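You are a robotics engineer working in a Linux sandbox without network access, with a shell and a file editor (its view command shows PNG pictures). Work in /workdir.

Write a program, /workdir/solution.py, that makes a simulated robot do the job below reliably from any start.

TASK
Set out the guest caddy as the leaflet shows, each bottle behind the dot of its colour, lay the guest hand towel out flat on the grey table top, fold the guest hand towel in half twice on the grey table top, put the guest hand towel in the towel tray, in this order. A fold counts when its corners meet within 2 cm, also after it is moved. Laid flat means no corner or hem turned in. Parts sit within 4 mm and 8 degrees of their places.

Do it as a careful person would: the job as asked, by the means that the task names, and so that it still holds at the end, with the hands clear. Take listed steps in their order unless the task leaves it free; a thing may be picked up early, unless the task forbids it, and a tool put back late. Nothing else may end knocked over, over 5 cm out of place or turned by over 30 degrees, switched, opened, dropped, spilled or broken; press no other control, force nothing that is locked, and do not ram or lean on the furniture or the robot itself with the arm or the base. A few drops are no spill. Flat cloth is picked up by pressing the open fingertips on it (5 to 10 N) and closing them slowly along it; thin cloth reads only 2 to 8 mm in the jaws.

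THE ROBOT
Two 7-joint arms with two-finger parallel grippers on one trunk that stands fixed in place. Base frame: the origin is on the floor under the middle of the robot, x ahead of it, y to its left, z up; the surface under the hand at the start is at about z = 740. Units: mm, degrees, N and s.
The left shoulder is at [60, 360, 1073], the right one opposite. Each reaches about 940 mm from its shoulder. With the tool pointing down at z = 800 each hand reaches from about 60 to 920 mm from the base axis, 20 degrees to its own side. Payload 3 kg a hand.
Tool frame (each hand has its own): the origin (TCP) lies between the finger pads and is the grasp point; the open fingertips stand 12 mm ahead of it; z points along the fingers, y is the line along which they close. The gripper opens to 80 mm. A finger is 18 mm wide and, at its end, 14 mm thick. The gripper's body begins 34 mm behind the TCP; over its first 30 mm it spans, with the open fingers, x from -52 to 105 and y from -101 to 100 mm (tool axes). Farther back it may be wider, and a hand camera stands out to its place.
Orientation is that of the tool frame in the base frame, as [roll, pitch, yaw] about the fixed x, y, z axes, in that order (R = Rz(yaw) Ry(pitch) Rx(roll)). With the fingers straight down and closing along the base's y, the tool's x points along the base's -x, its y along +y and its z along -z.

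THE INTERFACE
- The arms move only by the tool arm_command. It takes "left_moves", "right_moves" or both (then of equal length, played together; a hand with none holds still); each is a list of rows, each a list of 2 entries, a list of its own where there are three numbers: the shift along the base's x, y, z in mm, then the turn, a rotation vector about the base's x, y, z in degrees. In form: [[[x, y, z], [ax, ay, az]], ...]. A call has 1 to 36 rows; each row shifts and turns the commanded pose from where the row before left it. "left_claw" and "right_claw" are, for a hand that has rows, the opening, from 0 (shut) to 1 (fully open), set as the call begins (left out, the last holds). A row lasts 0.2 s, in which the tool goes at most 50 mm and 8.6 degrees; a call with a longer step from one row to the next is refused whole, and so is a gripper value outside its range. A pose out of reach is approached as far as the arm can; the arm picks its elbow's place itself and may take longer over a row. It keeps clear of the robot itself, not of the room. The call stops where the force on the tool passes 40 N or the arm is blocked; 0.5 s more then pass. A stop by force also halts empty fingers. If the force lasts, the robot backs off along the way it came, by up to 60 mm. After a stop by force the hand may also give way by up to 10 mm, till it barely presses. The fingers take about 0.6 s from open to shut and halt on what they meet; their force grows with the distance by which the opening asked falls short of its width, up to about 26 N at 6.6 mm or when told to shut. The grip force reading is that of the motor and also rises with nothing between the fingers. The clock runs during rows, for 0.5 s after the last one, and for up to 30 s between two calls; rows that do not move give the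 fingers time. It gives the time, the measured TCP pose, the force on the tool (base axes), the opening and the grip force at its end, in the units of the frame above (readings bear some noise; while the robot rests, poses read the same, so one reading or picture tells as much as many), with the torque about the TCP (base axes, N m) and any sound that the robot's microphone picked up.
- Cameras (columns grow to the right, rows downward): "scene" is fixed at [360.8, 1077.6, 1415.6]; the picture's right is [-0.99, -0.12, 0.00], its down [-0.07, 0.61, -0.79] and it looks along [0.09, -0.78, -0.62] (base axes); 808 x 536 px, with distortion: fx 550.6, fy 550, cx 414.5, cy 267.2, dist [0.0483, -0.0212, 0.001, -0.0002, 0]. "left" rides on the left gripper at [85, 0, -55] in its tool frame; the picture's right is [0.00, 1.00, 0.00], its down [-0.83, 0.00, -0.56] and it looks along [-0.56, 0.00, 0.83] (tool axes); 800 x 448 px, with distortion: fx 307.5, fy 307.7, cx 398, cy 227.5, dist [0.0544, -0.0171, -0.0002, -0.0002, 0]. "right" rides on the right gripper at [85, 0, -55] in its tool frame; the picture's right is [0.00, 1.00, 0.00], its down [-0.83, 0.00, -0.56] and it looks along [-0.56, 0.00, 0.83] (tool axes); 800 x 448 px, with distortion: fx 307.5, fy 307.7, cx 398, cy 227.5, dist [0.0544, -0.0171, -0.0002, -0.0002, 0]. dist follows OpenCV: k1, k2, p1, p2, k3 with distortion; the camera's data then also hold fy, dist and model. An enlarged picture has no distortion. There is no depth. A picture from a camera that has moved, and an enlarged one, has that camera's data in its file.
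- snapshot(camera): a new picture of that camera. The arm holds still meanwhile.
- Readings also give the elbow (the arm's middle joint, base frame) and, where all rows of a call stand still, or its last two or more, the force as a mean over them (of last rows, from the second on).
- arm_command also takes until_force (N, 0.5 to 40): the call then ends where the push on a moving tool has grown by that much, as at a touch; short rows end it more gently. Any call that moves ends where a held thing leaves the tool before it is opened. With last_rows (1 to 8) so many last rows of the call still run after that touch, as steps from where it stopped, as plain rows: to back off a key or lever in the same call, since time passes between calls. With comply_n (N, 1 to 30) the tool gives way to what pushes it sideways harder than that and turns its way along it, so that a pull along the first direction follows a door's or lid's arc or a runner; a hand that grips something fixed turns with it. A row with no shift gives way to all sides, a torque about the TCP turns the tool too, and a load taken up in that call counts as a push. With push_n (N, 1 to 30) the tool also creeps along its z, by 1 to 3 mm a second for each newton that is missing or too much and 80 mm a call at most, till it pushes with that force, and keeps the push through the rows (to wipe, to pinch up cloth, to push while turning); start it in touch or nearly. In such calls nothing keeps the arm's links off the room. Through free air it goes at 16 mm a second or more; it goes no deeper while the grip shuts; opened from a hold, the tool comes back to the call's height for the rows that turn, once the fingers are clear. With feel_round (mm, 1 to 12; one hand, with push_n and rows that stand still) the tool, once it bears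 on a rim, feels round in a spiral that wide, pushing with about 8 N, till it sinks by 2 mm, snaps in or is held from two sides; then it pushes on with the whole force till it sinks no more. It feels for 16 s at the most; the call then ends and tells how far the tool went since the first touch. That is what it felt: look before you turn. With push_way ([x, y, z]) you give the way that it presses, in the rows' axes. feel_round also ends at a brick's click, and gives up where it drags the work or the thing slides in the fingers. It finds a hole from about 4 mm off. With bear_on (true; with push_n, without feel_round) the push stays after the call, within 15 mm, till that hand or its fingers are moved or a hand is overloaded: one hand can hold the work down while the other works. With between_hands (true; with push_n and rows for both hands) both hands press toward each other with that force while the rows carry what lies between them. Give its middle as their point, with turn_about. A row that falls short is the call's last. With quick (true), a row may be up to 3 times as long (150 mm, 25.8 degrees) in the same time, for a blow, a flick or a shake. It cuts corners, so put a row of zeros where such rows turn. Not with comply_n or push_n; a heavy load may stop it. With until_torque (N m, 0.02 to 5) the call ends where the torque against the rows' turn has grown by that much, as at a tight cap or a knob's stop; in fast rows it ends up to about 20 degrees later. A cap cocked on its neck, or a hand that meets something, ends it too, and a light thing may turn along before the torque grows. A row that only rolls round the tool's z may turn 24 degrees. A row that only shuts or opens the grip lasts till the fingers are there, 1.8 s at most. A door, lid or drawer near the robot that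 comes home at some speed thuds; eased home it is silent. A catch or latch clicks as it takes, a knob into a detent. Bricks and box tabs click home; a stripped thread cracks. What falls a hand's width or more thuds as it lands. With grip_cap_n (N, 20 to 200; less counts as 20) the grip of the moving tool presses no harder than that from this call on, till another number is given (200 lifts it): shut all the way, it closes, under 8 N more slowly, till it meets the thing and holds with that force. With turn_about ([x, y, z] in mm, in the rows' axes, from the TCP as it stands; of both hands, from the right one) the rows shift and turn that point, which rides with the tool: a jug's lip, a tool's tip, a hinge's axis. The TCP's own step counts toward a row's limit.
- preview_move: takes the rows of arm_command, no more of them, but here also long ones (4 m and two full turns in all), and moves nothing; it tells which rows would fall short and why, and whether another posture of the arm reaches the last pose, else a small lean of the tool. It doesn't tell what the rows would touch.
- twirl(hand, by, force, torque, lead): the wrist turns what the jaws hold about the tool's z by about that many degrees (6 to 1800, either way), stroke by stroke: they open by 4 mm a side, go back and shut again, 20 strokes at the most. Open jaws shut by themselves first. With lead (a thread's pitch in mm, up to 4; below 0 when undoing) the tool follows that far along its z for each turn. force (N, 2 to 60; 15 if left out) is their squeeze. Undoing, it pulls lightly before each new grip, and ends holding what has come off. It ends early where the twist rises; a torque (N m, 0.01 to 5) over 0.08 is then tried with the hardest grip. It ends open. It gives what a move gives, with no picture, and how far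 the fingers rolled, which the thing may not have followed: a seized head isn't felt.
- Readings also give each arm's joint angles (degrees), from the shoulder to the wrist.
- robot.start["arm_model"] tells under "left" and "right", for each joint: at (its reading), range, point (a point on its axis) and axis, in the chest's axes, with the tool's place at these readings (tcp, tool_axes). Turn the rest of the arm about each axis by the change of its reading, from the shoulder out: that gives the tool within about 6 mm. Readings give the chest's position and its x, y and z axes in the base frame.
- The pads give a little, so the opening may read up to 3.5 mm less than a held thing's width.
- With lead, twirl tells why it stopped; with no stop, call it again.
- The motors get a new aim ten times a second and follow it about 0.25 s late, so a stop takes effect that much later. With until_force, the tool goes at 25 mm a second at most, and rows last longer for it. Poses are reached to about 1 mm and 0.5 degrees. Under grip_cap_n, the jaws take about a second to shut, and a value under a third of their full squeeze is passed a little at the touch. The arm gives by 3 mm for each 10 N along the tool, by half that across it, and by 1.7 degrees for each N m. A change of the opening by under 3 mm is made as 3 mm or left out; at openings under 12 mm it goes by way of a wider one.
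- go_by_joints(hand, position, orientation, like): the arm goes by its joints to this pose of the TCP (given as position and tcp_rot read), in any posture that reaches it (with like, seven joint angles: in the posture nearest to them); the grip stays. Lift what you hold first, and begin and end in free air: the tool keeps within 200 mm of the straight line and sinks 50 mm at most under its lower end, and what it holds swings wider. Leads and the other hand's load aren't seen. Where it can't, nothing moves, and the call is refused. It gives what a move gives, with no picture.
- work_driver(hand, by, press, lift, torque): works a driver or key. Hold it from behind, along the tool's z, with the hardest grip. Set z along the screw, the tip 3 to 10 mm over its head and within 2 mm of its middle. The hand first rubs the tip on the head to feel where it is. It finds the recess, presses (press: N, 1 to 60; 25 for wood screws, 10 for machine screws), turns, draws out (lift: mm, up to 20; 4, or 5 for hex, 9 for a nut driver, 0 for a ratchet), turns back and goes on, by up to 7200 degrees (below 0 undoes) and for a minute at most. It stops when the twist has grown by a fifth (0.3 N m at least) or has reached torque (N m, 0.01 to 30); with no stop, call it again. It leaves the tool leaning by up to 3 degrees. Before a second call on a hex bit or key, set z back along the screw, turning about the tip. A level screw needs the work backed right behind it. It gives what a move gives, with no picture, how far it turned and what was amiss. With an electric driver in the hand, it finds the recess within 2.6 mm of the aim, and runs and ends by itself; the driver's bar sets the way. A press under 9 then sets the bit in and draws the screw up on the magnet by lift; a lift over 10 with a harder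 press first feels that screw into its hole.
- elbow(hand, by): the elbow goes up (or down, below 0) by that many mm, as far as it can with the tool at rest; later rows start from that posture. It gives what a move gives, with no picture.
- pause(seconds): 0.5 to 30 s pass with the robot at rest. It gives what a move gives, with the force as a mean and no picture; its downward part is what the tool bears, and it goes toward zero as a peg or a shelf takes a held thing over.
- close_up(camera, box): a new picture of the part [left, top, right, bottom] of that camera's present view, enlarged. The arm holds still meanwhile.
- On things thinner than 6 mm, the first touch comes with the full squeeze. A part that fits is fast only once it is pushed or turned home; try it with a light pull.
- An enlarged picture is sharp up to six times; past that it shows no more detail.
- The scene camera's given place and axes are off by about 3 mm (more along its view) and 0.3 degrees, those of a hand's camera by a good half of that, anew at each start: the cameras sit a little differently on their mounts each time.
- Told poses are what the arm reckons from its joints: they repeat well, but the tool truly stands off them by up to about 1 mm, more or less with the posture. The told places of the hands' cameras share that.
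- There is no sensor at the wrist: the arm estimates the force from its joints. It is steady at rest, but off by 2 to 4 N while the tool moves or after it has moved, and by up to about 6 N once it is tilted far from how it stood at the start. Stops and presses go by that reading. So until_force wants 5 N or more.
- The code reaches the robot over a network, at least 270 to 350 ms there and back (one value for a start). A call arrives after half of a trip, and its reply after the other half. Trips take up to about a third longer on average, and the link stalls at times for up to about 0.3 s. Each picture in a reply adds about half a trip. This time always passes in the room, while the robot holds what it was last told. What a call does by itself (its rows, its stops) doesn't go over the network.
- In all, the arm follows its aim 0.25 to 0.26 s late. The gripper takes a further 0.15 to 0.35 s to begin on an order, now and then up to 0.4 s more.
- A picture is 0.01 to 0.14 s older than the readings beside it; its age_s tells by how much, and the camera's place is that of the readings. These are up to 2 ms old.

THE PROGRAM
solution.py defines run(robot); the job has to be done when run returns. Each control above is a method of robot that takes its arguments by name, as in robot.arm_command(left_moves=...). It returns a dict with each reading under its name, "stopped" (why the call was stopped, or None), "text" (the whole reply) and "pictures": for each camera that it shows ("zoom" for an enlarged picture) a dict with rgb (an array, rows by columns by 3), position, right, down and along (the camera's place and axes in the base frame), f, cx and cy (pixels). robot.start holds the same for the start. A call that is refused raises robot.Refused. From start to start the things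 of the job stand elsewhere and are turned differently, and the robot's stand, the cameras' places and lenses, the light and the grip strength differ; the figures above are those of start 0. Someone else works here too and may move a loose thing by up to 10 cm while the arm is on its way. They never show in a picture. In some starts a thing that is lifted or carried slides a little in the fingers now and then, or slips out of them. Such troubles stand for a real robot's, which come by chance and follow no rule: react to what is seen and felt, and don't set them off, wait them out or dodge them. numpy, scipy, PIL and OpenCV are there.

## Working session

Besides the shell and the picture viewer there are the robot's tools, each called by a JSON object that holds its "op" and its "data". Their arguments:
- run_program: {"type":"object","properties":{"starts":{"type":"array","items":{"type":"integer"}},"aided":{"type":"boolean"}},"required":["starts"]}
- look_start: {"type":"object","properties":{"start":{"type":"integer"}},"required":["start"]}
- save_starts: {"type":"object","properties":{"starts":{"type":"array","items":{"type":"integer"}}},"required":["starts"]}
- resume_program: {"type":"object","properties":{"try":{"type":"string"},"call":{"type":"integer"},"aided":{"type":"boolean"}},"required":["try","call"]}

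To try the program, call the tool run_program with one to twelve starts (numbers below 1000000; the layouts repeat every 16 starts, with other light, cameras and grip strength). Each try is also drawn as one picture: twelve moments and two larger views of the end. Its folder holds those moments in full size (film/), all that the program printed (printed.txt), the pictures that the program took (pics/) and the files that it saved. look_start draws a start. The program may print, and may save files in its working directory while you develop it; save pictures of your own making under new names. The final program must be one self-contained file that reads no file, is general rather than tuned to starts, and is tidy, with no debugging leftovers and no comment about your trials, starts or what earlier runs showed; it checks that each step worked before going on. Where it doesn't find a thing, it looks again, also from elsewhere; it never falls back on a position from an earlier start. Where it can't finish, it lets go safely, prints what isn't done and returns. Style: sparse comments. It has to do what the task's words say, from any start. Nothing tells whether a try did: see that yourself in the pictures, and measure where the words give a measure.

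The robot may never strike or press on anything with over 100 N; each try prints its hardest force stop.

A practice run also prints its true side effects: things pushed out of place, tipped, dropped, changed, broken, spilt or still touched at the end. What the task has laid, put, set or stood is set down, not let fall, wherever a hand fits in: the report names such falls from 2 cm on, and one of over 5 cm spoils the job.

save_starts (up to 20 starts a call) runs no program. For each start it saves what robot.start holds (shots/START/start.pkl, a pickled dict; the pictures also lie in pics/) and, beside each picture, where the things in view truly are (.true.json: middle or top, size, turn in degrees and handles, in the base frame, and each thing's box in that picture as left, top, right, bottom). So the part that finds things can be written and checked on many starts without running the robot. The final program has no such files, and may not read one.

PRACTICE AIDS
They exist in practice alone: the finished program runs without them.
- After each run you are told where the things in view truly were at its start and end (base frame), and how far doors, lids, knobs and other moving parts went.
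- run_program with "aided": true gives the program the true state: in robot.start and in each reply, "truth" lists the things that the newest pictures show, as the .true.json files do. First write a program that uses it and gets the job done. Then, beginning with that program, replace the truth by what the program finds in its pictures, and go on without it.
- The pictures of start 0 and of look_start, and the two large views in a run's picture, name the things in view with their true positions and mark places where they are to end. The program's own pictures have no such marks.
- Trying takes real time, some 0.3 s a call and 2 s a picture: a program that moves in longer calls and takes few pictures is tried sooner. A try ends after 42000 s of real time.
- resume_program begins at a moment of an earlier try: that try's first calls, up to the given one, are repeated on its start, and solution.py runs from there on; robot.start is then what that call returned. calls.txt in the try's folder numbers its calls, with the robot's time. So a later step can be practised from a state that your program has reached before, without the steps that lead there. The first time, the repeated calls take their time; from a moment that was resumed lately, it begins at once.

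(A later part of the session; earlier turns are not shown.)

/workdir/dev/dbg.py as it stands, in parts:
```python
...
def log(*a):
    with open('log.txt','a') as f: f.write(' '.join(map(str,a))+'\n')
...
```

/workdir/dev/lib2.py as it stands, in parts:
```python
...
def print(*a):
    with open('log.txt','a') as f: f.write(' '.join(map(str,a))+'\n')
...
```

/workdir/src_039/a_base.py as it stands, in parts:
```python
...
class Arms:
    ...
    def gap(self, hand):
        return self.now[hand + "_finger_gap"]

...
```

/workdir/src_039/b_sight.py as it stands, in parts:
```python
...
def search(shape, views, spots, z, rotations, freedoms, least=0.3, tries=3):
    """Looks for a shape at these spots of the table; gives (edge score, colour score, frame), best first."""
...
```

```bash
cd /workdir; cat dev/x4.py | cut -c1-250 | head -30; cat > /tmp/f1.py <<'E'
import glob,re
for f in sorted(glob.glob('runs/0[234]*/log.txt')):
    r=f.split('/')[1]
    if int(r[:3]) not in (29,30,31,34,39,40): continue
    L=open(f).read().split('\n'); p=s=None
    for l in L:
        if 'pinch -> True' in l and 'L1/1' in l: p=l
        if ' sight 25' in l: s=l
        if 'ERR1' in l and p and s and 'log(' not in l:
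            m=re.search(r'd(\d+) gap(\[.*?\]) (\[.*\]) pitch(\[.*?\])',p)
            print(r[:3],int(r[9:]),int(r[9:])%16,'d'+m[1],m[2],m[4],s.split('jaw')[1].replace(' ',''),'|',l.split('ERR1')[1].replace(', ',','))
E
python /tmp/f1.py | sort -k3,3n | cut -c1-170
```

```text
LIMIT=200
SET_ASIDE=11.0
def fold2(T,o,roll):
    A=T.arms; pinch=deeper(DOUBLE,T.misses); lead='left' if T.sideways>0 else 'right'; blocks=T.bench.blocks()
    farof=lambda s:max(HANDS,key=lambda h:s.starts[h][0])
    strokes=sorted(T.second_strokes(o.quad(),T.sideways,blocks),key=lambda s:s.cost+30*(farof(s)!=lead))
    def rolled(s,corners,back,z,roll):
        far=farof(s); along=facing(corners); onward=across(corners,midway(s.targets)-midway(s.starts))
        poses={h:on_hem(h,corners[h]+pinch.from_side*along[h]-back*onward,along[h],onward,z,s.pitches[h],-roll*(h==far)) for h in HANDS}
        up=next((u for u in range(0,70,3) if all(crowding(moved(poses[far],d*onward,u-4),54,blocks)<math.inf for d in(0,26))),70)*(roll>0)
        reach=math.sqrt(max(0,99**2-(z+up-TABLE-30)**2))
        poses[far]=moved(poses[far],-max(0,148-back-reach)*onward,up)
        return poses
    def fits(s,r):
        if s.cost==math.inf: return False
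        ps=[rolled(s,s.targets,b,TABLE+z,r) for b,z in((95,95),(49,30))]
        return s.cost<math.inf and all(strain(h,p[h])+crowding(p[h],50,blocks)<math.inf for p in ps for h in HANDS) and T.hover(s.picks,*ps)
    stroke,roll=next(((s,r) for r in (roll,roll-10,roll-20,0) for s in strokes if fits(s,r)),(None,0))
    if not stroke: log('no stroke'); return False
    span=T.take_hem(stroke,pinch)
    if not span: return False
    targets=stroke.targets; onward=across(targets,midway(targets)-midway(stroke.starts)); flap,low=WIDTH/2-pinch.in_jaws,TABLE+30
    def arc(along,up,roll=0):
        poses=rolled(stroke,{h:c-(4,5*T.sideways) for h,c in respaced(targets,span-2).items()},WIDTH/2-along*flap,low+up*flap,roll)
        return poses if roll or up<.3 else eased(poses,onward)
    if not T.carry({h:moved(p,15*onward,40) for h,p in T.held(HANDS).items()},arc(-.55,.65),arc(-.05,.92),arc(.35,.82)): return T.put_down()
    seen=T.sight(targets,onward,2,40); log('   seen',seen and [I(seen[h]-targets[h]) for h in HANDS]); targets=seen or targets; onward=across(targets,onward)
    if not T.carry(arc(.55,.66,roll),arc(.82,.25,roll),arc(.95,.06,roll),arc(1,0,roll),arc(1,0,roll),step=18): log('lost'); return T.put_down()
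    T.bench.eyes.look(farof(stroke)); log('   roll',roll,'far',farof(stroke),farof(stroke)==lead,I(tips_of(A.pose(farof(stroke)))[2]-740),'held',*state(T))
    T.release(HANDS,54,24*onward)
029 96 0 d34 [3.1, 3.1] [6, -6] [[[11,-1,-1]],[[13,0,-10]]][3.1,3.1] |  (7.0,16.0) 1 [-5,2,9] [-6,14,5]
029 96 0 d34 [3.4, 4.1] [6, -6] [[[10,0,10]],[[17,0,-5]]][3.1,3.4] |  (7.0,16.0) 0 [-23,17,3] [2,24,5]
029 96 0 d34 [4.8, 4.1] [6, -6] [[[12,-2,7]],[[17,0,-6]]][4.4,3.4] |  (7.0,16.0) 0 [-4,14,3] [16,24,2]
030 112 0 d34 [4.6, 4.8] [6, -6] [[[14,1,11]],[[16,2,15]]][4.5,4.8] |  1 [1,10,8] [14,18,16]
031 128 0 d34 [4.7, 4.7] [0, 0] [[[13,-1,12]],[[15,1,12]]][4.7,4.7] |  1 [-1,13,10] [10,15,13] 17.7
034 144 0 d34 [2.9, 3.1] [6, 0] [[[12,0,11]],[[11,0,-8]]][2.9,3.1] |  0 [-10,14,6] [21,25,-3] 31.5
034 144 0 d34 [3.1, 3.6] [0, 6] [[[7,0,4]],[[7,0,-12]]][2.9,3.1] |  1 [-7,11,7] [7,18,7] 15.9
034 144 0 d34 [3.1, 4.8] [6, 0] [[[13,1,0]],[[12,1,13]]][3.1,4.8] |  1 [-2,8,5] [10,20,18] 12.0
034 144 0 d34 [3.6, 4.1] [0, 6] [[[9,-1,-6]],[[18,1,10]]][3.1,3.8] |  0 [-4,8,5] [4,15,5] 26.3
039 160 0 d34 [3.1, 4.0] [6, -6] [[[7,-1,-10]],[[15,-1,10]]][3.1,4.0] |  1 [-3,14,3] [-30,24,-2] 0
040 176 0 d34 [3.4, 4.5] [6, -6] [[[16,0,6]],[[11,1,10]]][3.4,4.5] |  1 [-10,10,2] [-2,15,15] 12.4
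029 97 1 d34 [4.4, 3.7] [0, 0] [[[18,0,12]],[[9,1,-7]]][4.4,3.4] |  (4.0,14.0) 1 [-2,4,9] [3,10,13]
029 97 1 d34 [4.8, 3.7] [0, 0] [[[14,-1,13]],[[12,2,11]]][4.4,3.7] |  (7.0,16.0) 1 [2,6,9] [3,16,19]
030 113 1 d34 [4.6, 4.6] [0, 6] [[[15,-1,12]],[[16,0,10]]][4.6,4.6] |  0 [-1,14,8] [22,19,15]
030 113 1 d34 [4.6, 4.6] [0, 6] [[[15,-1,13]],[[13,0,11]]][4.6,4.6] |  1 [-1,10,12] [8,16,14]
030 113 1 d34 [4.6, 4.6] [0, 6] [[[15,-2,12]],[[15,1,11]]][4.6,4.6] |  0 [-1,14,7] [16,19,16]
030 113 1 d34 [4.6, 5.0] [0, 6] [[[15,0,13]],[[15,1,11]]][4.6,4.6] |  0 [-2,14,9] [-2,16,18]
030 113 1 d34 [5.0, 4.6] [0, 0] [[[16,-2,12]],[[4,1,10]]][4.6,4.6] |  0 [2,12,8] [10,20,20]
034 145 1 d34 [4.5, 4.5] [0, 0] [[[16,-1,13]],[[14,2,13]]][4.5,4.5] |  0 [-48,9,25] [-41,13,16] 62.7
034 145 1 d34 [4.5, 4.5] [0, 6] [[[18,-1,12]],[[14,1,11]]][4.5,4.5] |  0 [-57,13,17] [-36,12,17] 64.4
039 177 1 d34 [4.7, 5.1] [0, 6] [[[15,-1,10]],[[11,2,3]]][4.7,5.1] |  1 [-2,15,6] [9,19,10] 0
040 161 1 d34 [4.3, 4.8] [0, 6] [[[12,1,6]],[[19,2,9]]][4.1,4.7] |  1 [-8,12,1] [10,24,20] 21.5
029 98 2 d34 [4.6, 4.8] [0, 0] [[[11,0,4]],[[12,1,12]]][4.3,4.8] |  (4.0,14.0) 1 [-3,9,5] [-4,16,16]
030 114 2 d34 [8.1, 4.5] [-18, 18] [[[13,-4,3]],[[13,1,10]]][8.1,4.5] |  1 [0,9,4] [-5,15,19]
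031 130 2 d34 [4.4, 4.4] [0, 0] [[[13,-1,12]],[[10,0,-3]]][4.4,4.4] |  0 [-58,14,10] [-58,28,22] 67.0
031 130 2 d34 [4.4, 4.4] [0, 6] [[[13,1,0]],[[8,1,-9]]][4.4,4.4] |  1 [1,8,3] [0,15,6] 17.0
034 146 2 d34 [4.2, 5.0] [0, 0] [[[11,1,2]],[[12,-1,-1]]][4.0,4.8] |  1 [3,1,5] [0,7,6] 6.3
039 162 2 d34 [4.9, 4.9] [0, 0] [[[16,-2,1]],[[8,2,4]]][4.6,4.9] |  1 [-1,17,7] [12,21,14] 0
040 178 2 d34 [4.5, 5.0] [0, 0] [[[10,-1,6]],[[15,1,12]]][4.5,4.8] |  1 [-17,13,3] [-7,20,20] 36.6
029 99 3 d34 [3.4, 3.9] [0, 0] [[[13,0,-4]],[[22,0,7]]][2.9,3.7] |  (4.0,14.0) 1 [-11,2,8] [-5,8,7]
029 99 3 d34 [4.4, 3.2] [0, 0] [[[13,-1,-9]],[[12,0,13]]][3.2,3.1] |  (7.0,16.0) 0 [-8,10,4] [-17,14,30]
030 115 3 d34 [4.7, 3.4] [0, 0] [[[13,-1,-3]],[[15,0,-3]]][3.1,3.4] |  1 [-2,10,8] [8,9,5]
031 131 3 d34 [4.7, 4.7] [0, 0] [[[11,0,-4]],[[22,12,3]]][3.2,4.3] |  1 [-3,4,7] [4,10,13] 16.0
039 163 3 d34 [5.5, 3.4] [0, 0] [[[15,0,-3]],[[16,0,7]]][3.1,3.4] |  1 [-4,11,7] [19,18,0] 0
040 179 3 d34 [5.0, 3.2] [0, 0] [[[12,0,-5]],[[11,0,11]]][3.2,3.2] |  1 [-12,7,9] [6,15,8] 18.7
029 100 4 d34 [2.9, 4.5] [0, 6] [[[2,0,-9]],[[17,2,8]]][2.9,4.5] |  (4.0,14.0) 0 [-5,6,10] [13,10,16]
031 132 4 d34 [3.1, 4.5] [0, 0] [[[11,-1,8]],[[8,0,-3]]][3.1,4.5] |  0 [-14,11,12] [25,45,1] inf
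031 132 4 d34 [3.1, 4.5] [0, 6] [[[15,0,-7]],[[11,1,-2]]][3.1,4.5] |  0 [3,12,8] [22,20,5] 34.1
031 132 4 d34 [3.9, 4.5] [0, 6] [[[12,-1,9]],[[12,1,3]]][3.6,4.2] |  0 [-1,15,12] [21,21,4] 27.0
034 148 4 d34 [3.5, 4.5] [0, 0] [[[12,0,-6]],[[14,1,9]]][3.0,4.5] |  1 [14,5,14] [26,11,20] 14.1
029 101 5 d34 [4.6, 4.6] [0, 6] [[[14,-1,13]],[[9,1,9]]][4.5,4.0] |  (4.0,14.0) 0 [-9,-5,16] [32,-24,5]
031 133 5 d34 [4.2, 3.1] [0, 0] [[[14,0,-8]],[[9,1,-2]]][3.4,3.1] |  1 [-13,7,6] [3,11,4] 16.3
034 149 5 d34 [4.6, 4.1] [0, 6] [[[10,-1,6]],[[10,1,10]]][4.6,3.9] |  0 [-1,4,17] [9,13,8] 26.5
034 149 5 d34 [4.6, 4.8] [0, 0] [[[18,-2,9]],[[10,2,1]]][4.6,4.8] |  0 [-3,9,11] [19,14,5] 31.8
034 149 5 d34 [4.6, 4.8] [0, 6] [[[14,-2,-2]],[[13,1,10]]][4.6,4.6] |  0 [-8,10,14] [29,19,1] 36.8
029 102 6 d34 [3.5, 3.5] [0, 0] [[[7,0,-13]],[[11,0,-4]]][3.5,3.2] |  (4.0,14.0) 0 [-11,11,12] [9,13,11]
029 102 6 d34 [3.7, 3.9] [0, 0] [[[25,-3,-9]],[[8,0,-6]]][3.7,3.5] |  (7.0,16.0) 0 [-2,10,8] [-6,17,6]
029 102 6 d34 [3.7, 4.4] [0, 0] [[[16,0,5]],[[10,1,-6]]][3.5,3.5] |  (4.0,14.0) 0 [-53,4,26] [-77,16,12]
029 102 6 d34 [5.1, 3.0] [0, 0] [[[16,0,-6]],[[12,0,5]]][3.2,3.0] |  (7.0,16.0) 0 [-7,11,8] [2,19,7]
030 118 6 d34 [3.5, 4.9] [0, 0] [[[16,1,-4]],[[16,3,12]]][3.1,4.5] |  1 [-4,8,10] [7,11,13]
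030 118 6 d34 [4.2, 4.2] [0, 0] [[[13,0,12]],[[17,1,7]]][4.2,4.2] |  0 [-8,14,13] [16,21,3]
034 150 6 d34 [4.3, 4.6] [0, 0] [[[11,1,0]],[[14,1,11]]][4.3,4.5] |  1 [-3,11,1] [11,16,15] 13.9
034 150 6 d34 [4.5, 4.5] [0, 6] [[[14,-2,13]],[[11,1,11]]][4.5,4.5] |  1 [2,8,8] [-1,10,17] 6.3
039 166 6 d34 [4.5, 4.5] [0, 6] [[[12,-1,1]],[[10,0,-1]]][4.5,4.5] |  1 [-31,20,26] [17,32,3] 0
040 182 6 d34 [4.0, 4.3] [0, 6] [[[10,-1,10]],[[15,0,12]]][3.8,4.3] |  1 [-9,11,14] [21,20,8] 30.8
029 103 7 d34 [4.3, 4.0] [-12, 12] [[[16,-2,17]],[[12,1,9]]][4.3,3.6] |  (7.0,16.0) 0 [1,4,7] [-8,13,17]
030 119 7 d34 [3.6, 4.5] [0, 0] [[[14,-1,3]],[[18,0,14]]][3.3,4.5] |  0 [-51,17,27] [-48,23,12]
030 119 7 d34 [3.9, 3.6] [-24, 24] [[[16,-1,4]],[[16,0,-7]]][3.3,3.3] |  1 [-9,6,6] [-4,15,0]
031 135 7 d34 [3.3, 4.3] [0, 0] [[[15,0,-2]],[[10,0,-11]]][3.0,3.3] |  1 [-4,10,5] [6,15,6] 15.6
031 135 7 d34 [3.6, 3.0] [-6, 12] [[[10,0,-3]],[[16,0,10]]][3.3,3.0] |  0 [-6,9,4] [28,35,2] 39.0
031 135 7 d34 [4.0, 4.6] [0, 0] [[[15,-1,6]],[[15,1,10]]][3.3,4.6] |  0 [-43,16,32] [-59,24,16] 49.7
034 151 7 d34 [4.6, 4.8] [-12, 12] [[[14,-2,18]],[[15,1,9]]][4.6,4.6] |  0 [-53,7,24] [-39,5,15] 45.8
039 167 7 d34 [4.6, 4.2] [0, 0] [[[14,-1,12]],[[4,-2,-15]]][4.4,4.2] |  1 [-38,2,28] [-25,15,33] 0
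040 183 7 d34 [4.7, 5.2] [0, 0] [[[16,-1,11]],[[9,1,1]]][4.7,5.2] |  1 [-2,6,12] [15,18,14] 23.8
031 136 8 d34 [4.8, 4.8] [0, 0] [[[18,-1,11]],[[12,1,15]]][4.6,4.6] |  0 [1,9,9] [17,20,15] 23.6
030 121 9 d34 [4.4, 4.1] [0, 0] [[[7,0,12]],[[13,0,-4]]][4.1,3.2] |  0 [-3,9,12] [34,30,-7]
030 121 9 d34 [4.8, 4.8] [0, 0] [[[10,0,12]],[[15,1,13]]][4.6,4.8] |  1 [2,12,7] [7,16,17]
034 153 9 d34 [4.6, 4.7] [0, 6] [[[14,-1,12]],[[13,1,11]]][4.4,4.6] |  1 [-4,14,12] [3,16,11] 18.0
034 153 9 d34 [4.7, 4.7] [0, 0] [[[14,-1,12]],[[11,0,0]]][4.7,4.7] |  0 [-5,11,16] [18,12,9] 23.8
034 153 9 d34 [4.7, 4.7] [0, 0] [[[16,-2,11]],[[17,2,10]]][4.7,4.6] |  1 [2,10,8] [2,10,15] 11.0
034 153 9 d34 [4.7, 5.1] [0, 6] [[[11,-1,11]],[[11,2,4]]][4.6,5.1] |  0 [-2,11,15] [34,24,1] 40.7
039 153 9 d34 [4.7, 4.7] [0, 0] [[[14,-1,11]],[[13,0,13]]][4.6,4.7] |  1 [0,12,9] [6,17,19] 0
040 185 9 d34 [3.9, 4.6] [0, 0] [[[14,-1,7]],[[16,1,11]]][3.5,4.6] |  1 [0,6,5] [-2,7,16] 9.3
029 106 10 d34 [3.1, 4.8] [0, 0] [[[13,0,-3]],[[4,1,2]]][3.1,4.4] |  (4.0,14.0) 1 [-4,2,10] [8,12,6]
029 106 10 d34 [3.7, 4.4] [0, 0] [[[13,-1,11]],[[6,-1,-3]]][3.7,4.1] |  (7.0,16.0) 0 [-7,-2,20] [22,37,0]
029 106 10 d34 [4.8, 4.1] [0, 6] [[[18,-1,-10]],[[10,0,1]]][3.4,4.1] |  (7.0,16.0) 0 [-11,7,21] [7,22,4]
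030 122 10 d34 [4.8, 4.8] [0, 0] [[[18,-1,13]],[[11,1,10]]][4.4,4.8] |  1 [2,14,5] [4,17,14]
031 138 10 d34 [3.6, 4.2] [0, 6] [[[10,0,4]],[[6,0,-4]]][3.6,4.2] |  0 [-6,15,4] [12,23,0] 24.8
031 138 10 d34 [4.5, 3.9] [0, 0] [[[12,-1,13]],[[3,-2,-16]]][4.5,3.9] |  0 [-2,16,8] [22,24,1] 28.5
034 154 10 d34 [2.9, 4.5] [0, 6] [[[14,0,-7]],[[12,1,12]]][2.9,4.5] |  0 [2,7,7] [28,22,3] 34.8
034 154 10 d34 [3.2, 4.5] [0, 0] [[[16,0,-5]],[[9,2,-4]]][3.2,4.5] |  1 [-1,5,7] [8,8,4] 12.9
034 154 10 d34 [3.2, 4.5] [0, 6] [[[15,0,-5]],[[9,1,-1]]][3.2,4.5] |  0 [-7,10,7] [17,13,6] 24.5
034 154 10 d34 [4.8, 4.2] [0, 0] [[[16,-1,-6]],[[7,0,0]]][3.5,4.2] |  0 [-3,9,7] [7,17,5] 20.5
034 154 10 d34 [4.8, 4.2] [0, 0] [[[16,0,-6]],[[7,0,-3]]][3.2,4.2] |  0 [-1,10,7] [16,16,0] 29.4
039 170 10 d34 [4.5, 4.5] [0, 0] [[[12,-1,13]],[[15,1,14]]][4.5,4.5] |  1 [0,12,5] [3,17,19] 0
040 186 10 d34 [4.0, 4.0] [0, 6] [[[17,0,3]],[[12,2,10]]][3.6,4.0] |  1 [-1,7,5] [-10,8,18] 14.6
030 123 11 d34 [3.4, 3.1] [0, 0] [[[22,0,-4]],[[8,1,-4]]][3.1,2.8] |  0 [-2,15,7] [11,21,3]
030 123 11 d34 [3.9, 3.6] [0, 0] [[[20,1,-3]],[[8,0,-12]]][3.6,3.1] |  1 [-3,12,7] [13,15,2]
031 139 11 d34 [4.7, 4.8] [0, 0] [[[14,-1,13]],[[18,1,11]]][4.7,4.7] |  0 [1,12,8] [23,19,11] 25.6
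031 139 11 d34 [5.2, 5.0] [0, 0] [[[12,-1,-6]],[[16,1,12]]][3.4,4.8] |  1 [-2,10,5] [10,15,9] 14.1
034 155 11 d34 [4.7, 3.8] [0, 0] [[[13,1,-1]],[[11,3,11]]][4.3,3.6] |  1 [1,5,5] [-7,8,12] 9.0
039 171 11 d34 [4.1, 4.7] [0, 0] [[[9,0,7]],[[17,1,11]]][4.1,4.7] |  1 [-7,18,3] [21,26,12] 0
040 187 11 d34 [4.3, 4.0] [0, 6] [[[11,1,-2]],[[13,2,10]]][4.3,3.8] |  1 [2,2,6] [2,10,16] 10.2
030 124 12 d34 [3.4, 5.0] [0, 0] [[[9,0,7]],[[14,3,11]]][3.0,3.7] |  1 [-2,13,6] [6,21,15]
039 172 12 d34 [5.0, 4.8] [0, 0] [[[19,-2,12]],[[12,1,13]]][4.6,4.8] |  1 [0,17,7] [-4,19,11] 0
040 188 12 d34 [4.2, 4.6] [0, 0] [[[11,1,-2]],[[13,1,12]]][4.0,4.5] |  1 [0,6,5] [7,15,14] 10.2
031 141 13 d34 [4.0, 4.3] [-12, 6] [[[13,0,-2]],[[12,0,2]]][2.9,4.3] |  0 [-2,8,5] [18,17,5] 25.5
029 110 14 d34 [4.6, 3.2] [0, 0] [[[8,0,-4]],[[11,0,-3]]][4.3,3.2] |  (7.0,16.0) 1 [-2,9,2] [2,12,5]
029 110 14 d34 [4.9, 4.3] [0, 0] [[[19,-1,11]],[[8,0,-9]]][4.6,4.3] |  (4.0,14.0) 1 [3,9,7] [9,14,6]
031 142 14 d34 [3.7, 4.1] [0, 0] [[[11,-1,-4]],[[6,0,-11]]][3.1,4.1] |  1 [-1,8,9] [9,12,5] 12.6
039 174 14 d34 [4.7, 3.1] [0, 0] [[[12,0,-4]],[[15,-1,-3]]][3.1,3.1] |  1 [-5,10,7] [9,10,4] 0
040 190 14 d34 [3.1, 3.2] [0, 0] [[[12,1,-8]],[[12,0,-5]]][3.1,3.2] |  1 [-2,10,9] [13,10,2] 15.3
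034 159 15 d34 [5.6, 5.0] [0, 0] [[[18,-2,10]],[[18,2,9]]][4.8,4.8] |  1 [4,12,6] [11,17,17] 15.6
```

```bash
cd /workdir; cut -c1-240 runs/034_start158/log.txt | head -90; ls runs/034_start158
```

```text
8 12.3 plan green bottle -> [Plan(0 right [ 346. -100.  804.    0.    0.    0.] [ 575. -113.  812.    0.    0.    0.]) True]   
  STOP 27 53.8 stopped in row 10 (right hand): the force on the tool changed by as much as was asked; the commanded pose now lies on the row's line, as far along as the tool g
31 58.8 is_home green bottle . -> True [0.55, 0.64] T[579.0, -111.0] z748.0 tilt0 yaw-17.0 seat[ 577.1 -113.2] 
31 58.8 put_in green bottle -> True [0.78, 0.74, 0.57, 0.75, 0.56]  cpu3
34 62.0 plan yellow bottle -> [Plan(10 right [ 380. -301.  806.  150.  -10.    6.] [ 575. -158.  814.  120.   -6.   10.]) True]   
59 104.8 is_home yellow bottle . -> True [0.67, 0.62] T[579.0, -156.0] z748.0 tilt0 yaw-175.0 seat[ 578.5 -157.8] 
59 104.8 put_in yellow bottle -> True [0.74, 0.74, 0.55, 0.75, 0.5]  cpu3
62 110.2 plan pink bottle -> [Plan(2 right [436. -34. 804.  90.   0.   0.] [ 575. -201.  812.   90.    0.    0.]) True]   
  STOP 81 145.3 stopped in row 9 (right hand): the force on the tool changed by as much as was asked; the commanded pose now lies on the row's line, as far along as the tool go
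85 150.6 is_home pink bottle . -> True [0.55, 0.68] T[579.0, -200.0] z748.0 tilt0 yaw175.0 seat[ 577.7 -201.7] 
85 150.6 put_in pink bottle -> True [0.76, 0.7, 0.76, 0.74, 0.5]  cpu3
88 155.3 plan beaker -> [Plan(21 right [ 303. -400.  817.  135.  -25.   25.] [ 569. -257.  825.  120.  -18.   31.]) True]   
  STOP 107 191.4 stopped in row 9 (right hand): the force on the tool changed by as much as was asked; the commanded pose now lies on the row's line, as far along as the tool go
111 196.4 is_home beaker . -> True [0.71, 0.76] T[574.0, -257.0] z748.0 tilt0 yaw-91.0 seat[ 572.4 -258. ] 
111 196.4 put_in beaker -> True [0.75, 0.48, 0.5, 0.17, 0.24]  cpu3
122 202.2 plan toothbrush -> [Plan(92 right [ 285. -192.  767.   90.    0.  -30.] [ 457. -450.  756.   90.   -0.  -30.]) False]   cpu4
  STOP 134 234.8 stopped in row 1 (right hand): the force on the tool passed its limit at 40 N (the readings are from after the stop); the commanded pose is now the measured one
136 238.3 put_in toothbrush -> True [0.75]  cpu5
149 246.1 plan toothbrush -> [Plan(63 right [ 445. -451.  775.   91.   -0.   14.] [ 599. -450.  753.   90.    0.    0.]) False]   cpu4
160 300.0 put_in toothbrush -> True [0.49, 0.73]  cpu4
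  PREVIEW 165 right hand would fall short: row 9, 10 (row 9: joint 5 at its end (1 is at the shoulder); short by 16.0 mm and 8.0 degrees; no clear posture reaches the last pose from here; it does with the tool turned by [4.0, 0.0, 15.0] deg
  PREVIEW 166 right hand would fall short: row 9, 10 (row 9: joint 5 at its end (1 is at the shoulder); short by 36.0 mm and 16.0 degrees; another posture of the arm reaches the last pose)
  PREVIEW 167 right hand would fall short: row 10 (row 10: joint 5 at its end (1 is at the shoulder); short by 46.0 mm and 1.0 degrees; no clear posture reaches the last pose from here; it does with the tool turned by [5.0, 0.0, 14.0] degre
  PREVIEW 168 right hand would fall short: row 9, 10 (row 9: joint 5 at its end (1 is at the shoulder); short by 52.0 mm and 24.0 degrees; another posture of the arm reaches the last pose)
  PREVIEW 169 right hand would fall short: row 12 (row 12: joint 5 at its end (1 is at the shoulder); short by 12.0 mm and 0.0 degrees; no clear posture reaches the last pose from here; it does with the tool turned by [6.0, 0.0, 14.0] degre
  PREVIEW 170 right hand would fall short: row 9, 10 (row 9: joint 5 at its end (1 is at the shoulder); short by 15.0 mm and 8.0 degrees; no clear posture reaches the last pose from here; it does with the tool turned by [4.0, 0.0, 15.0] deg
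  PREVIEW 171 right hand would fall short: row 10 (row 10: joint 5 at its end (1 is at the shoulder); short by 58.0 mm and 0.0 degrees; no clear posture reaches the last pose from here; it does with the tool turned by [5.0, 0.0, 14.0] degre
  PREVIEW 172 right hand would fall short: row 9, 10 (row 9: joint 5 at its end (1 is at the shoulder); short by 35.0 mm and 17.0 degrees; another posture of the arm reaches the last pose)
  PREVIEW 173 right hand would fall short: row 12 (row 12: joint 5 at its end (1 is at the shoulder); short by 14.0 mm and 0.0 degrees; no clear posture reaches the last pose from here; it does with the tool turned by [6.0, 0.0, 14.0] degre
  PREVIEW 174 right hand would fall short: row 9, 10 (row 9: joint 5 at its end (1 is at the shoulder); short by 51.0 mm and 24.0 degrees; another posture of the arm reaches the last pose)
  PREVIEW 175 right hand would fall short: row 10, 11 (row 10: joint 5 at its end (1 is at the shoulder); short by 9.0 mm and 6.0 degrees; no clear posture reaches the last pose from here; it does with the tool turned by [4.0, 0.0, 15.0] de
  PREVIEW 176 right hand would fall short: row 11 (row 11: joint 5 at its end (1 is at the shoulder); short by 58.0 mm and 0.0 degrees; no clear posture reaches the last pose from here; it does with the tool turned by [5.0, 0.0, 14.0] degre
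  PREVIEW 177 right hand would fall short: row 10, 11 (row 10: joint 5 at its end (1 is at the shoulder); short by 14.0 mm and 6.0 degrees; no clear posture reaches the last pose from here; it does with the tool turned by [4.0, 0.0, 15.0] d
  PREVIEW 178 right hand would fall short: row 11 (row 11: joint 5 at its end (1 is at the shoulder); short by 58.0 mm and 0.0 degrees; no clear posture reaches the last pose from here; it does with the tool turned by [5.0, 0.0, 14.0] degre
  PREVIEW 179 right hand would fall short: row 11, 12 (row 11: joint 5 at its end (1 is at the shoulder); short by 12.0 mm and 6.0 degrees; no clear posture reaches the last pose from here; it does with the tool turned by [4.0, 0.0, 15.0] d
  PREVIEW 180 right hand would fall short: row 12 (row 12: joint 5 at its end (1 is at the shoulder); short by 58.0 mm and 0.0 degrees; no clear posture reaches the last pose from here; it does with the tool turned by [5.0, 0.0, 14.0] degre
  PREVIEW 181 right hand would fall short: row 11, 12 (row 11: joint 5 at its end (1 is at the shoulder); short by 12.0 mm and 6.0 degrees; no clear posture reaches the last pose from here; it does with the tool turned by [4.0, 0.0, 15.0] d
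  PREVIEW 182 right hand would fall short: row 12 (row 12: joint 5 at its end (1 is at the shoulder); short by 58.0 mm and 0.0 degrees; no clear posture reaches the last pose from here; it does with the tool turned by [5.0, 0.0, 14.0] degre
  PREVIEW 183 right hand would fall short: row 9, 10 (row 9: joint 5 at its end (1 is at the shoulder); short by 14.0 mm and 8.0 degrees; no clear posture reaches the last pose from here; it does with the tool turned by [4.0, 0.0, 15.0] deg
  PREVIEW 184 right hand would fall short: row 10 (row 10: joint 5 at its end (1 is at the shoulder); short by 58.0 mm and 0.0 degrees; no clear posture reaches the last pose from here; it does with the tool turned by [5.0, 0.0, 14.0] degre
  PREVIEW 185 right hand would fall short: row 9, 10 (row 9: joint 5 at its end (1 is at the shoulder); short by 14.0 mm and 8.0 degrees; no clear posture reaches the last pose from here; it does with the tool turned by [4.0, 0.0, 15.0] deg
  PREVIEW 186 right hand would fall short: row 10 (row 10: joint 5 at its end (1 is at the shoulder); short by 58.0 mm and 0.0 degrees; no clear posture reaches the last pose from here; it does with the tool turned by [5.0, 0.0, 14.0] degre
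  PREVIEW 187 right hand would fall short: row 9, 10 (row 9: joint 5 at its end (1 is at the shoulder); short by 19.0 mm and 10.0 degrees; no clear posture reaches the last pose from here; it does with the tool turned by [4.0, 0.0, 15.0] de
  PREVIEW 188 right hand would fall short: row 10 (row 10: joint 5 at its end (1 is at the shoulder); short by 58.0 mm and 0.0 degrees; no clear posture reaches the last pose from here; it does with the tool turned by [5.0, 0.0, 14.0] degre
  PREVIEW 189 right hand would fall short: row 9, 10 (row 9: joint 5 at its end (1 is at the shoulder); short by 15.0 mm and 10.0 degrees; no clear posture reaches the last pose from here; it does with the tool turned by [4.0, 0.0, 15.0] de
  PREVIEW 190 right hand would fall short: row 10 (row 10: joint 5 at its end (1 is at the shoulder); short by 58.0 mm and 0.0 degrees; no clear posture reaches the last pose from here; it does with the tool turned by [5.0, 0.0, 14.0] degre
  PREVIEW 191 right hand would fall short: row 9, 10 (row 9: joint 5 at its end (1 is at the shoulder); short by 15.0 mm and 10.0 degrees; no clear posture reaches the last pose from here; it does with the tool turned by [4.0, 0.0, 15.0] de
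  PREVIEW 192 right hand would fall short: row 10 (row 10: joint 5 at its end (1 is at the shoulder); short by 58.0 mm and 0.0 degrees; no clear posture reaches the last pose from here; it does with the tool turned by [5.0, 0.0, 14.0] degre
  PREVIEW 193 right hand would fall short: row 12, 13 (row 12: joint 5 at its end (1 is at the shoulder); short by 12.0 mm and 7.0 degrees; no clear posture reaches the last pose from here; it does with the tool turned by [4.0, 0.0, 15.0] d
  PREVIEW 194 right hand would fall short: row 13 (row 13: joint 5 at its end (1 is at the shoulder); short by 58.0 mm and 0.0 degrees; no clear posture reaches the last pose from here; it does with the tool turned by [5.0, 0.0, 14.0] degre
  PREVIEW 195 right hand would fall short: row 9, 10 (row 9: joint 5 at its end (1 is at the shoulder); short by 9.0 mm and 10.0 degrees; no clear posture reaches the last pose from here; it does with the tool turned by [4.0, 0.0, 15.0] deg
  PREVIEW 196 right hand would fall short: row 10 (row 10: joint 5 at its end (1 is at the shoulder); short by 58.0 mm and 0.0 degrees; no clear posture reaches the last pose from here; it does with the tool turned by [5.0, 0.0, 14.0] degre
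  PREVIEW 197 right hand would fall short: row 9, 10 (row 9: joint 5 at its end (1 is at the shoulder); short by 16.0 mm and 12.0 degrees; no clear posture reaches the last pose from here; it does with the tool turned by [4.0, 0.0, 15.0] de
  PREVIEW 198 right hand would fall short: row 10 (row 10: joint 5 at its end (1 is at the shoulder); short by 58.0 mm and 0.0 degrees; no clear posture reaches the last pose from here; it does with the tool turned by [5.0, 0.0, 14.0] degre
  PREVIEW 199 right hand would fall short: row 9, 10 (row 9: joint 5 at its end (1 is at the shoulder); short by 14.0 mm and 12.0 degrees; no clear posture reaches the last pose from here; it does with the tool turned by [4.0, 0.0, 15.0] de
  PREVIEW 200 right hand would fall short: row 10 (row 10: joint 5 at its end (1 is at the shoulder); short by 58.0 mm and 0.0 degrees; no clear posture reaches the last pose from here; it does with the tool turned by [5.0, 0.0, 14.0] degre
  PREVIEW 201 right hand would fall short: row 10, 11 (row 10: joint 5 at its end (1 is at the shoulder); short by 14.0 mm and 14.0 degrees; no clear posture reaches the last pose from here; it does with the tool turned by [4.0, 0.0, 15.0] 
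  PREVIEW 202 right hand would fall short: row 9 (row 9: joint 5 at its end (1 is at the shoulder); short by 58.0 mm and 0.0 degrees; no clear posture reaches the last pose from here; it does with the tool turned by [5.0, 0.0, 14.0] degrees
  PREVIEW 203 right hand would fall short: row 10, 11 (row 10: joint 5 at its end (1 is at the shoulder); short by 11.0 mm and 14.0 degrees; no clear posture reaches the last pose from here; it does with the tool turned by [4.0, 0.0, 15.0] 
  PREVIEW 204 right hand would fall short: row 9 (row 9: joint 5 at its end (1 is at the shoulder); short by 58.0 mm and 0.0 degrees; no clear posture reaches the last pose from here; it does with the tool turned by [5.0, 0.0, 14.0] degrees
  PREVIEW 205 right hand would fall short: row 10, 11 (row 10: joint 5 at its end (1 is at the shoulder); short by 10.0 mm and 13.0 degrees; no clear posture reaches the last pose from here; it does with the tool turned by [4.0, 0.0, 15.0] 
  PREVIEW 206 right hand would fall short: row 9 (row 9: joint 5 at its end (1 is at the shoulder); short by 58.0 mm and 0.0 degrees; no clear posture reaches the last pose from here; it does with the tool turned by [5.0, 0.0, 14.0] degrees
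  PREVIEW 207 right hand would fall short: row 12, 13 (row 12: joint 5 at its end (1 is at the shoulder); short by 17.0 mm and 10.0 degrees; no clear posture reaches the last pose from here; it does with the tool turned by [4.0, 0.0, 15.0] 
  PREVIEW 208 right hand would fall short: row 12, 13 (row 12: joint 5 at its end (1 is at the shoulder); short by 20.0 mm and 11.0 degrees; another posture of the arm reaches the last pose)
  PREVIEW 209 right hand would fall short: row 8, 9 (row 8: joint 5 at its end (1 is at the shoulder); short by 6.0 mm and 5.0 degrees; no clear posture reaches the last pose from here; it does with the tool turned by [4.0, 0.0, 15.0] degre
  PREVIEW 210 right hand would fall short: row 9 (row 9: joint 5 at its end (1 is at the shoulder); short by 58.0 mm and 0.0 degrees; no clear posture reaches the last pose from here; it does with the tool turned by [5.0, 0.0, 14.0] degrees
  PREVIEW 211 right hand would fall short: row 10, 11 (row 10: joint 5 at its end (1 is at the shoulder); short by 5.0 mm and 10.0 degrees; no clear posture reaches the last pose from here; it does with the tool turned by [4.0, 0.0, 15.0] d
  PREVIEW 212 right hand would fall short: row 11 (row 11: joint 5 at its end (1 is at the shoulder); short by 58.0 mm and 0.0 degrees; no clear posture reaches the last pose from here; it does with the tool turned by [5.0, 0.0, 14.0] degre
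  PREVIEW 213 right hand would fall short: row 11, 12 (row 11: joint 5 at its end (1 is at the shoulder); short by 10.0 mm and 13.0 degrees; no clear posture reaches the last pose from here; it does with the tool turned by [4.0, 0.0, 15.0] 
  PREVIEW 214 right hand would fall short: row 12 (row 12: joint 5 at its end (1 is at the shoulder); short by 58.0 mm and 0.0 degrees; no clear posture reaches the last pose from here; it does with the tool turned by [5.0, 0.0, 14.0] degre
214 307.2 plan toothbrush -> [None False]   cpu5
214 307.2 put_in toothbrush -> False   cpu5
217 356.0 plan soap dish -> [Plan(47 right [317. -38. 761. 123.  -5.   8.] [ 501. -105.  769.    0.   10.    0.]) True]   
  STOP 235 394.1 stopped in row 30 (right hand): the force on the tool changed by as much as was asked; the commanded pose now lies on the row's line, as far along as the tool g
  STOP 236 395.4 stopped in row 1 (right hand): the force on the tool changed by as much as was asked; the commanded pose now lies on the row's line, as far along as the tool go
240 400.9 is_home soap dish . -> True [0.51, 0.7] T[505.0, -145.0] z748.0 tilt0 yaw90.0 seat[ 503.6 -144.7] 
240 400.9 put_in soap dish -> True [0.66, 0.66, 0.53, 0.68, 0.56]  
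243 404.0 plan soap -> [Plan(52 right [ 342. -168.  763.  183.  -10.   -1.] [ 501. -145.  778.   -0.   10.   -0.]) True]   
267 448.5 is_home soap . -> True [0.47, 0.78] T[506.0, -145.0] z753.0 tilt0 yaw-89.0 seat[ 504.  -145.2] 
267 448.5 put_in soap -> True [0.85, 0.83, 0.46, 0.46, 0.38]  cpu3
  PREVIEW 270 right hand would fall short: row 9, 10, 11 (row 9: joint 6 at its end (1 is at the shoulder); short by 18.0 mm and 9.0 degrees; no clear posture reaches the last pose from here; it does with the tool turned by [4.0, 0.0, 15.0]
  PREVIEW 271 right hand would fall short: row 9, 10, 11 (row 9: joint 2, 7 at its end (1 is at the shoulder); short by 33.0 mm and 16.0 degrees; another posture of the arm reaches the last pose)
  PREVIEW 272 right hand would fall short: row 9, 10, 11 (row 9: joint 6 at its end (1 is at the shoulder); short by 12.0 mm and 5.0 degrees; no clear posture reaches the last pose from here; it does with the tool turned by [5.0, 0.0, 14.0]
  PREVIEW 273 right hand would fall short: row 9, 10, 11 (row 9: joint 2, 7 at its end (1 is at the shoulder); short by 34.0 mm and 17.0 degrees; another posture of the arm reaches the last pose)
  PREVIEW 274 right hand would fall short: row 10, 11 (row 10: joint 6 at its end (1 is at the shoulder); short by 67.0 mm and 30.0 degrees; no clear posture reaches the last pose from here; it does with the tool turned by [6.0, 0.0, 14.0] 
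  PREVIEW 275 right hand would fall short: row 9, 10, 11 (row 9: joint 6 at its end (1 is at the shoulder); short by 25.0 mm and 12.0 degrees; no clear posture reaches the last pose from here; it does with the tool turned by [4.0, 0.0, 15.0
  PREVIEW 276 right hand would fall short: row 9, 10, 11 (row 9: joint 6 at its end (1 is at the shoulder); short by 13.0 mm and 6.0 degrees; no clear posture reaches the last pose from here; it does with the tool turned by [5.0, 0.0, 14.0]
  PREVIEW 277 right hand would fall short: row 9, 10, 11 (row 9: joint 2, 7 at its end (1 is at the shoulder); short by 33.0 mm and 16.0 degrees; another posture of the arm reaches the last pose)
  PREVIEW 278 right hand would fall short: row 10, 11 (row 10: joint 6 at its end (1 is at the shoulder); short by 65.0 mm and 30.0 degrees; no clear posture reaches the last pose from here; it does with the tool turned by [6.0, 0.0, 14.0] 
  PREVIEW 279 right hand would fall short: row 9, 10, 11 (row 9: joint 2, 7 at its end (1 is at the shoulder); short by 32.0 mm and 17.0 degrees; another posture of the arm reaches the last pose)
calls.txt
film
film.png
log.txt
pics
printed.txt
solution.py
truth_004.json
truth_006.json
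truth_007.json
truth_010.json
truth_017.json
truth_022.json
truth_031.json
truth_033.json
truth_036.json
truth_045.json
truth_050.json
truth_059.json
truth_061.json
truth_064.json
truth_073.json
truth_076.json
truth_085.json
truth_087.json
truth_090.json
truth_097.json
truth_102.json
truth_111.json
truth_113.json
truth_124.json
truth_138.json
truth_140.json
truth_151.json
truth_162.json
truth_164.json
truth_216.json
truth_219.json
truth_227.json
truth_230.json
truth_240.json
truth_242.json
truth_245.json
truth_254.json
truth_258.json
truth_267.json
truth_269.json
truth_324.json
truth_333.json
truth_335.json
truth_346.json
truth_357.json
truth_359.json
truth_370.json
truth_378.json
truth_380.json
truth_383.json
truth_394.json
truth_396.json
truth_399.json
truth_407.json
truth_409.json
truth_412.json
truth_419.json
truth_421.json
truth_424.json
truth_435.json
truth_442.json
truth_444.json
```

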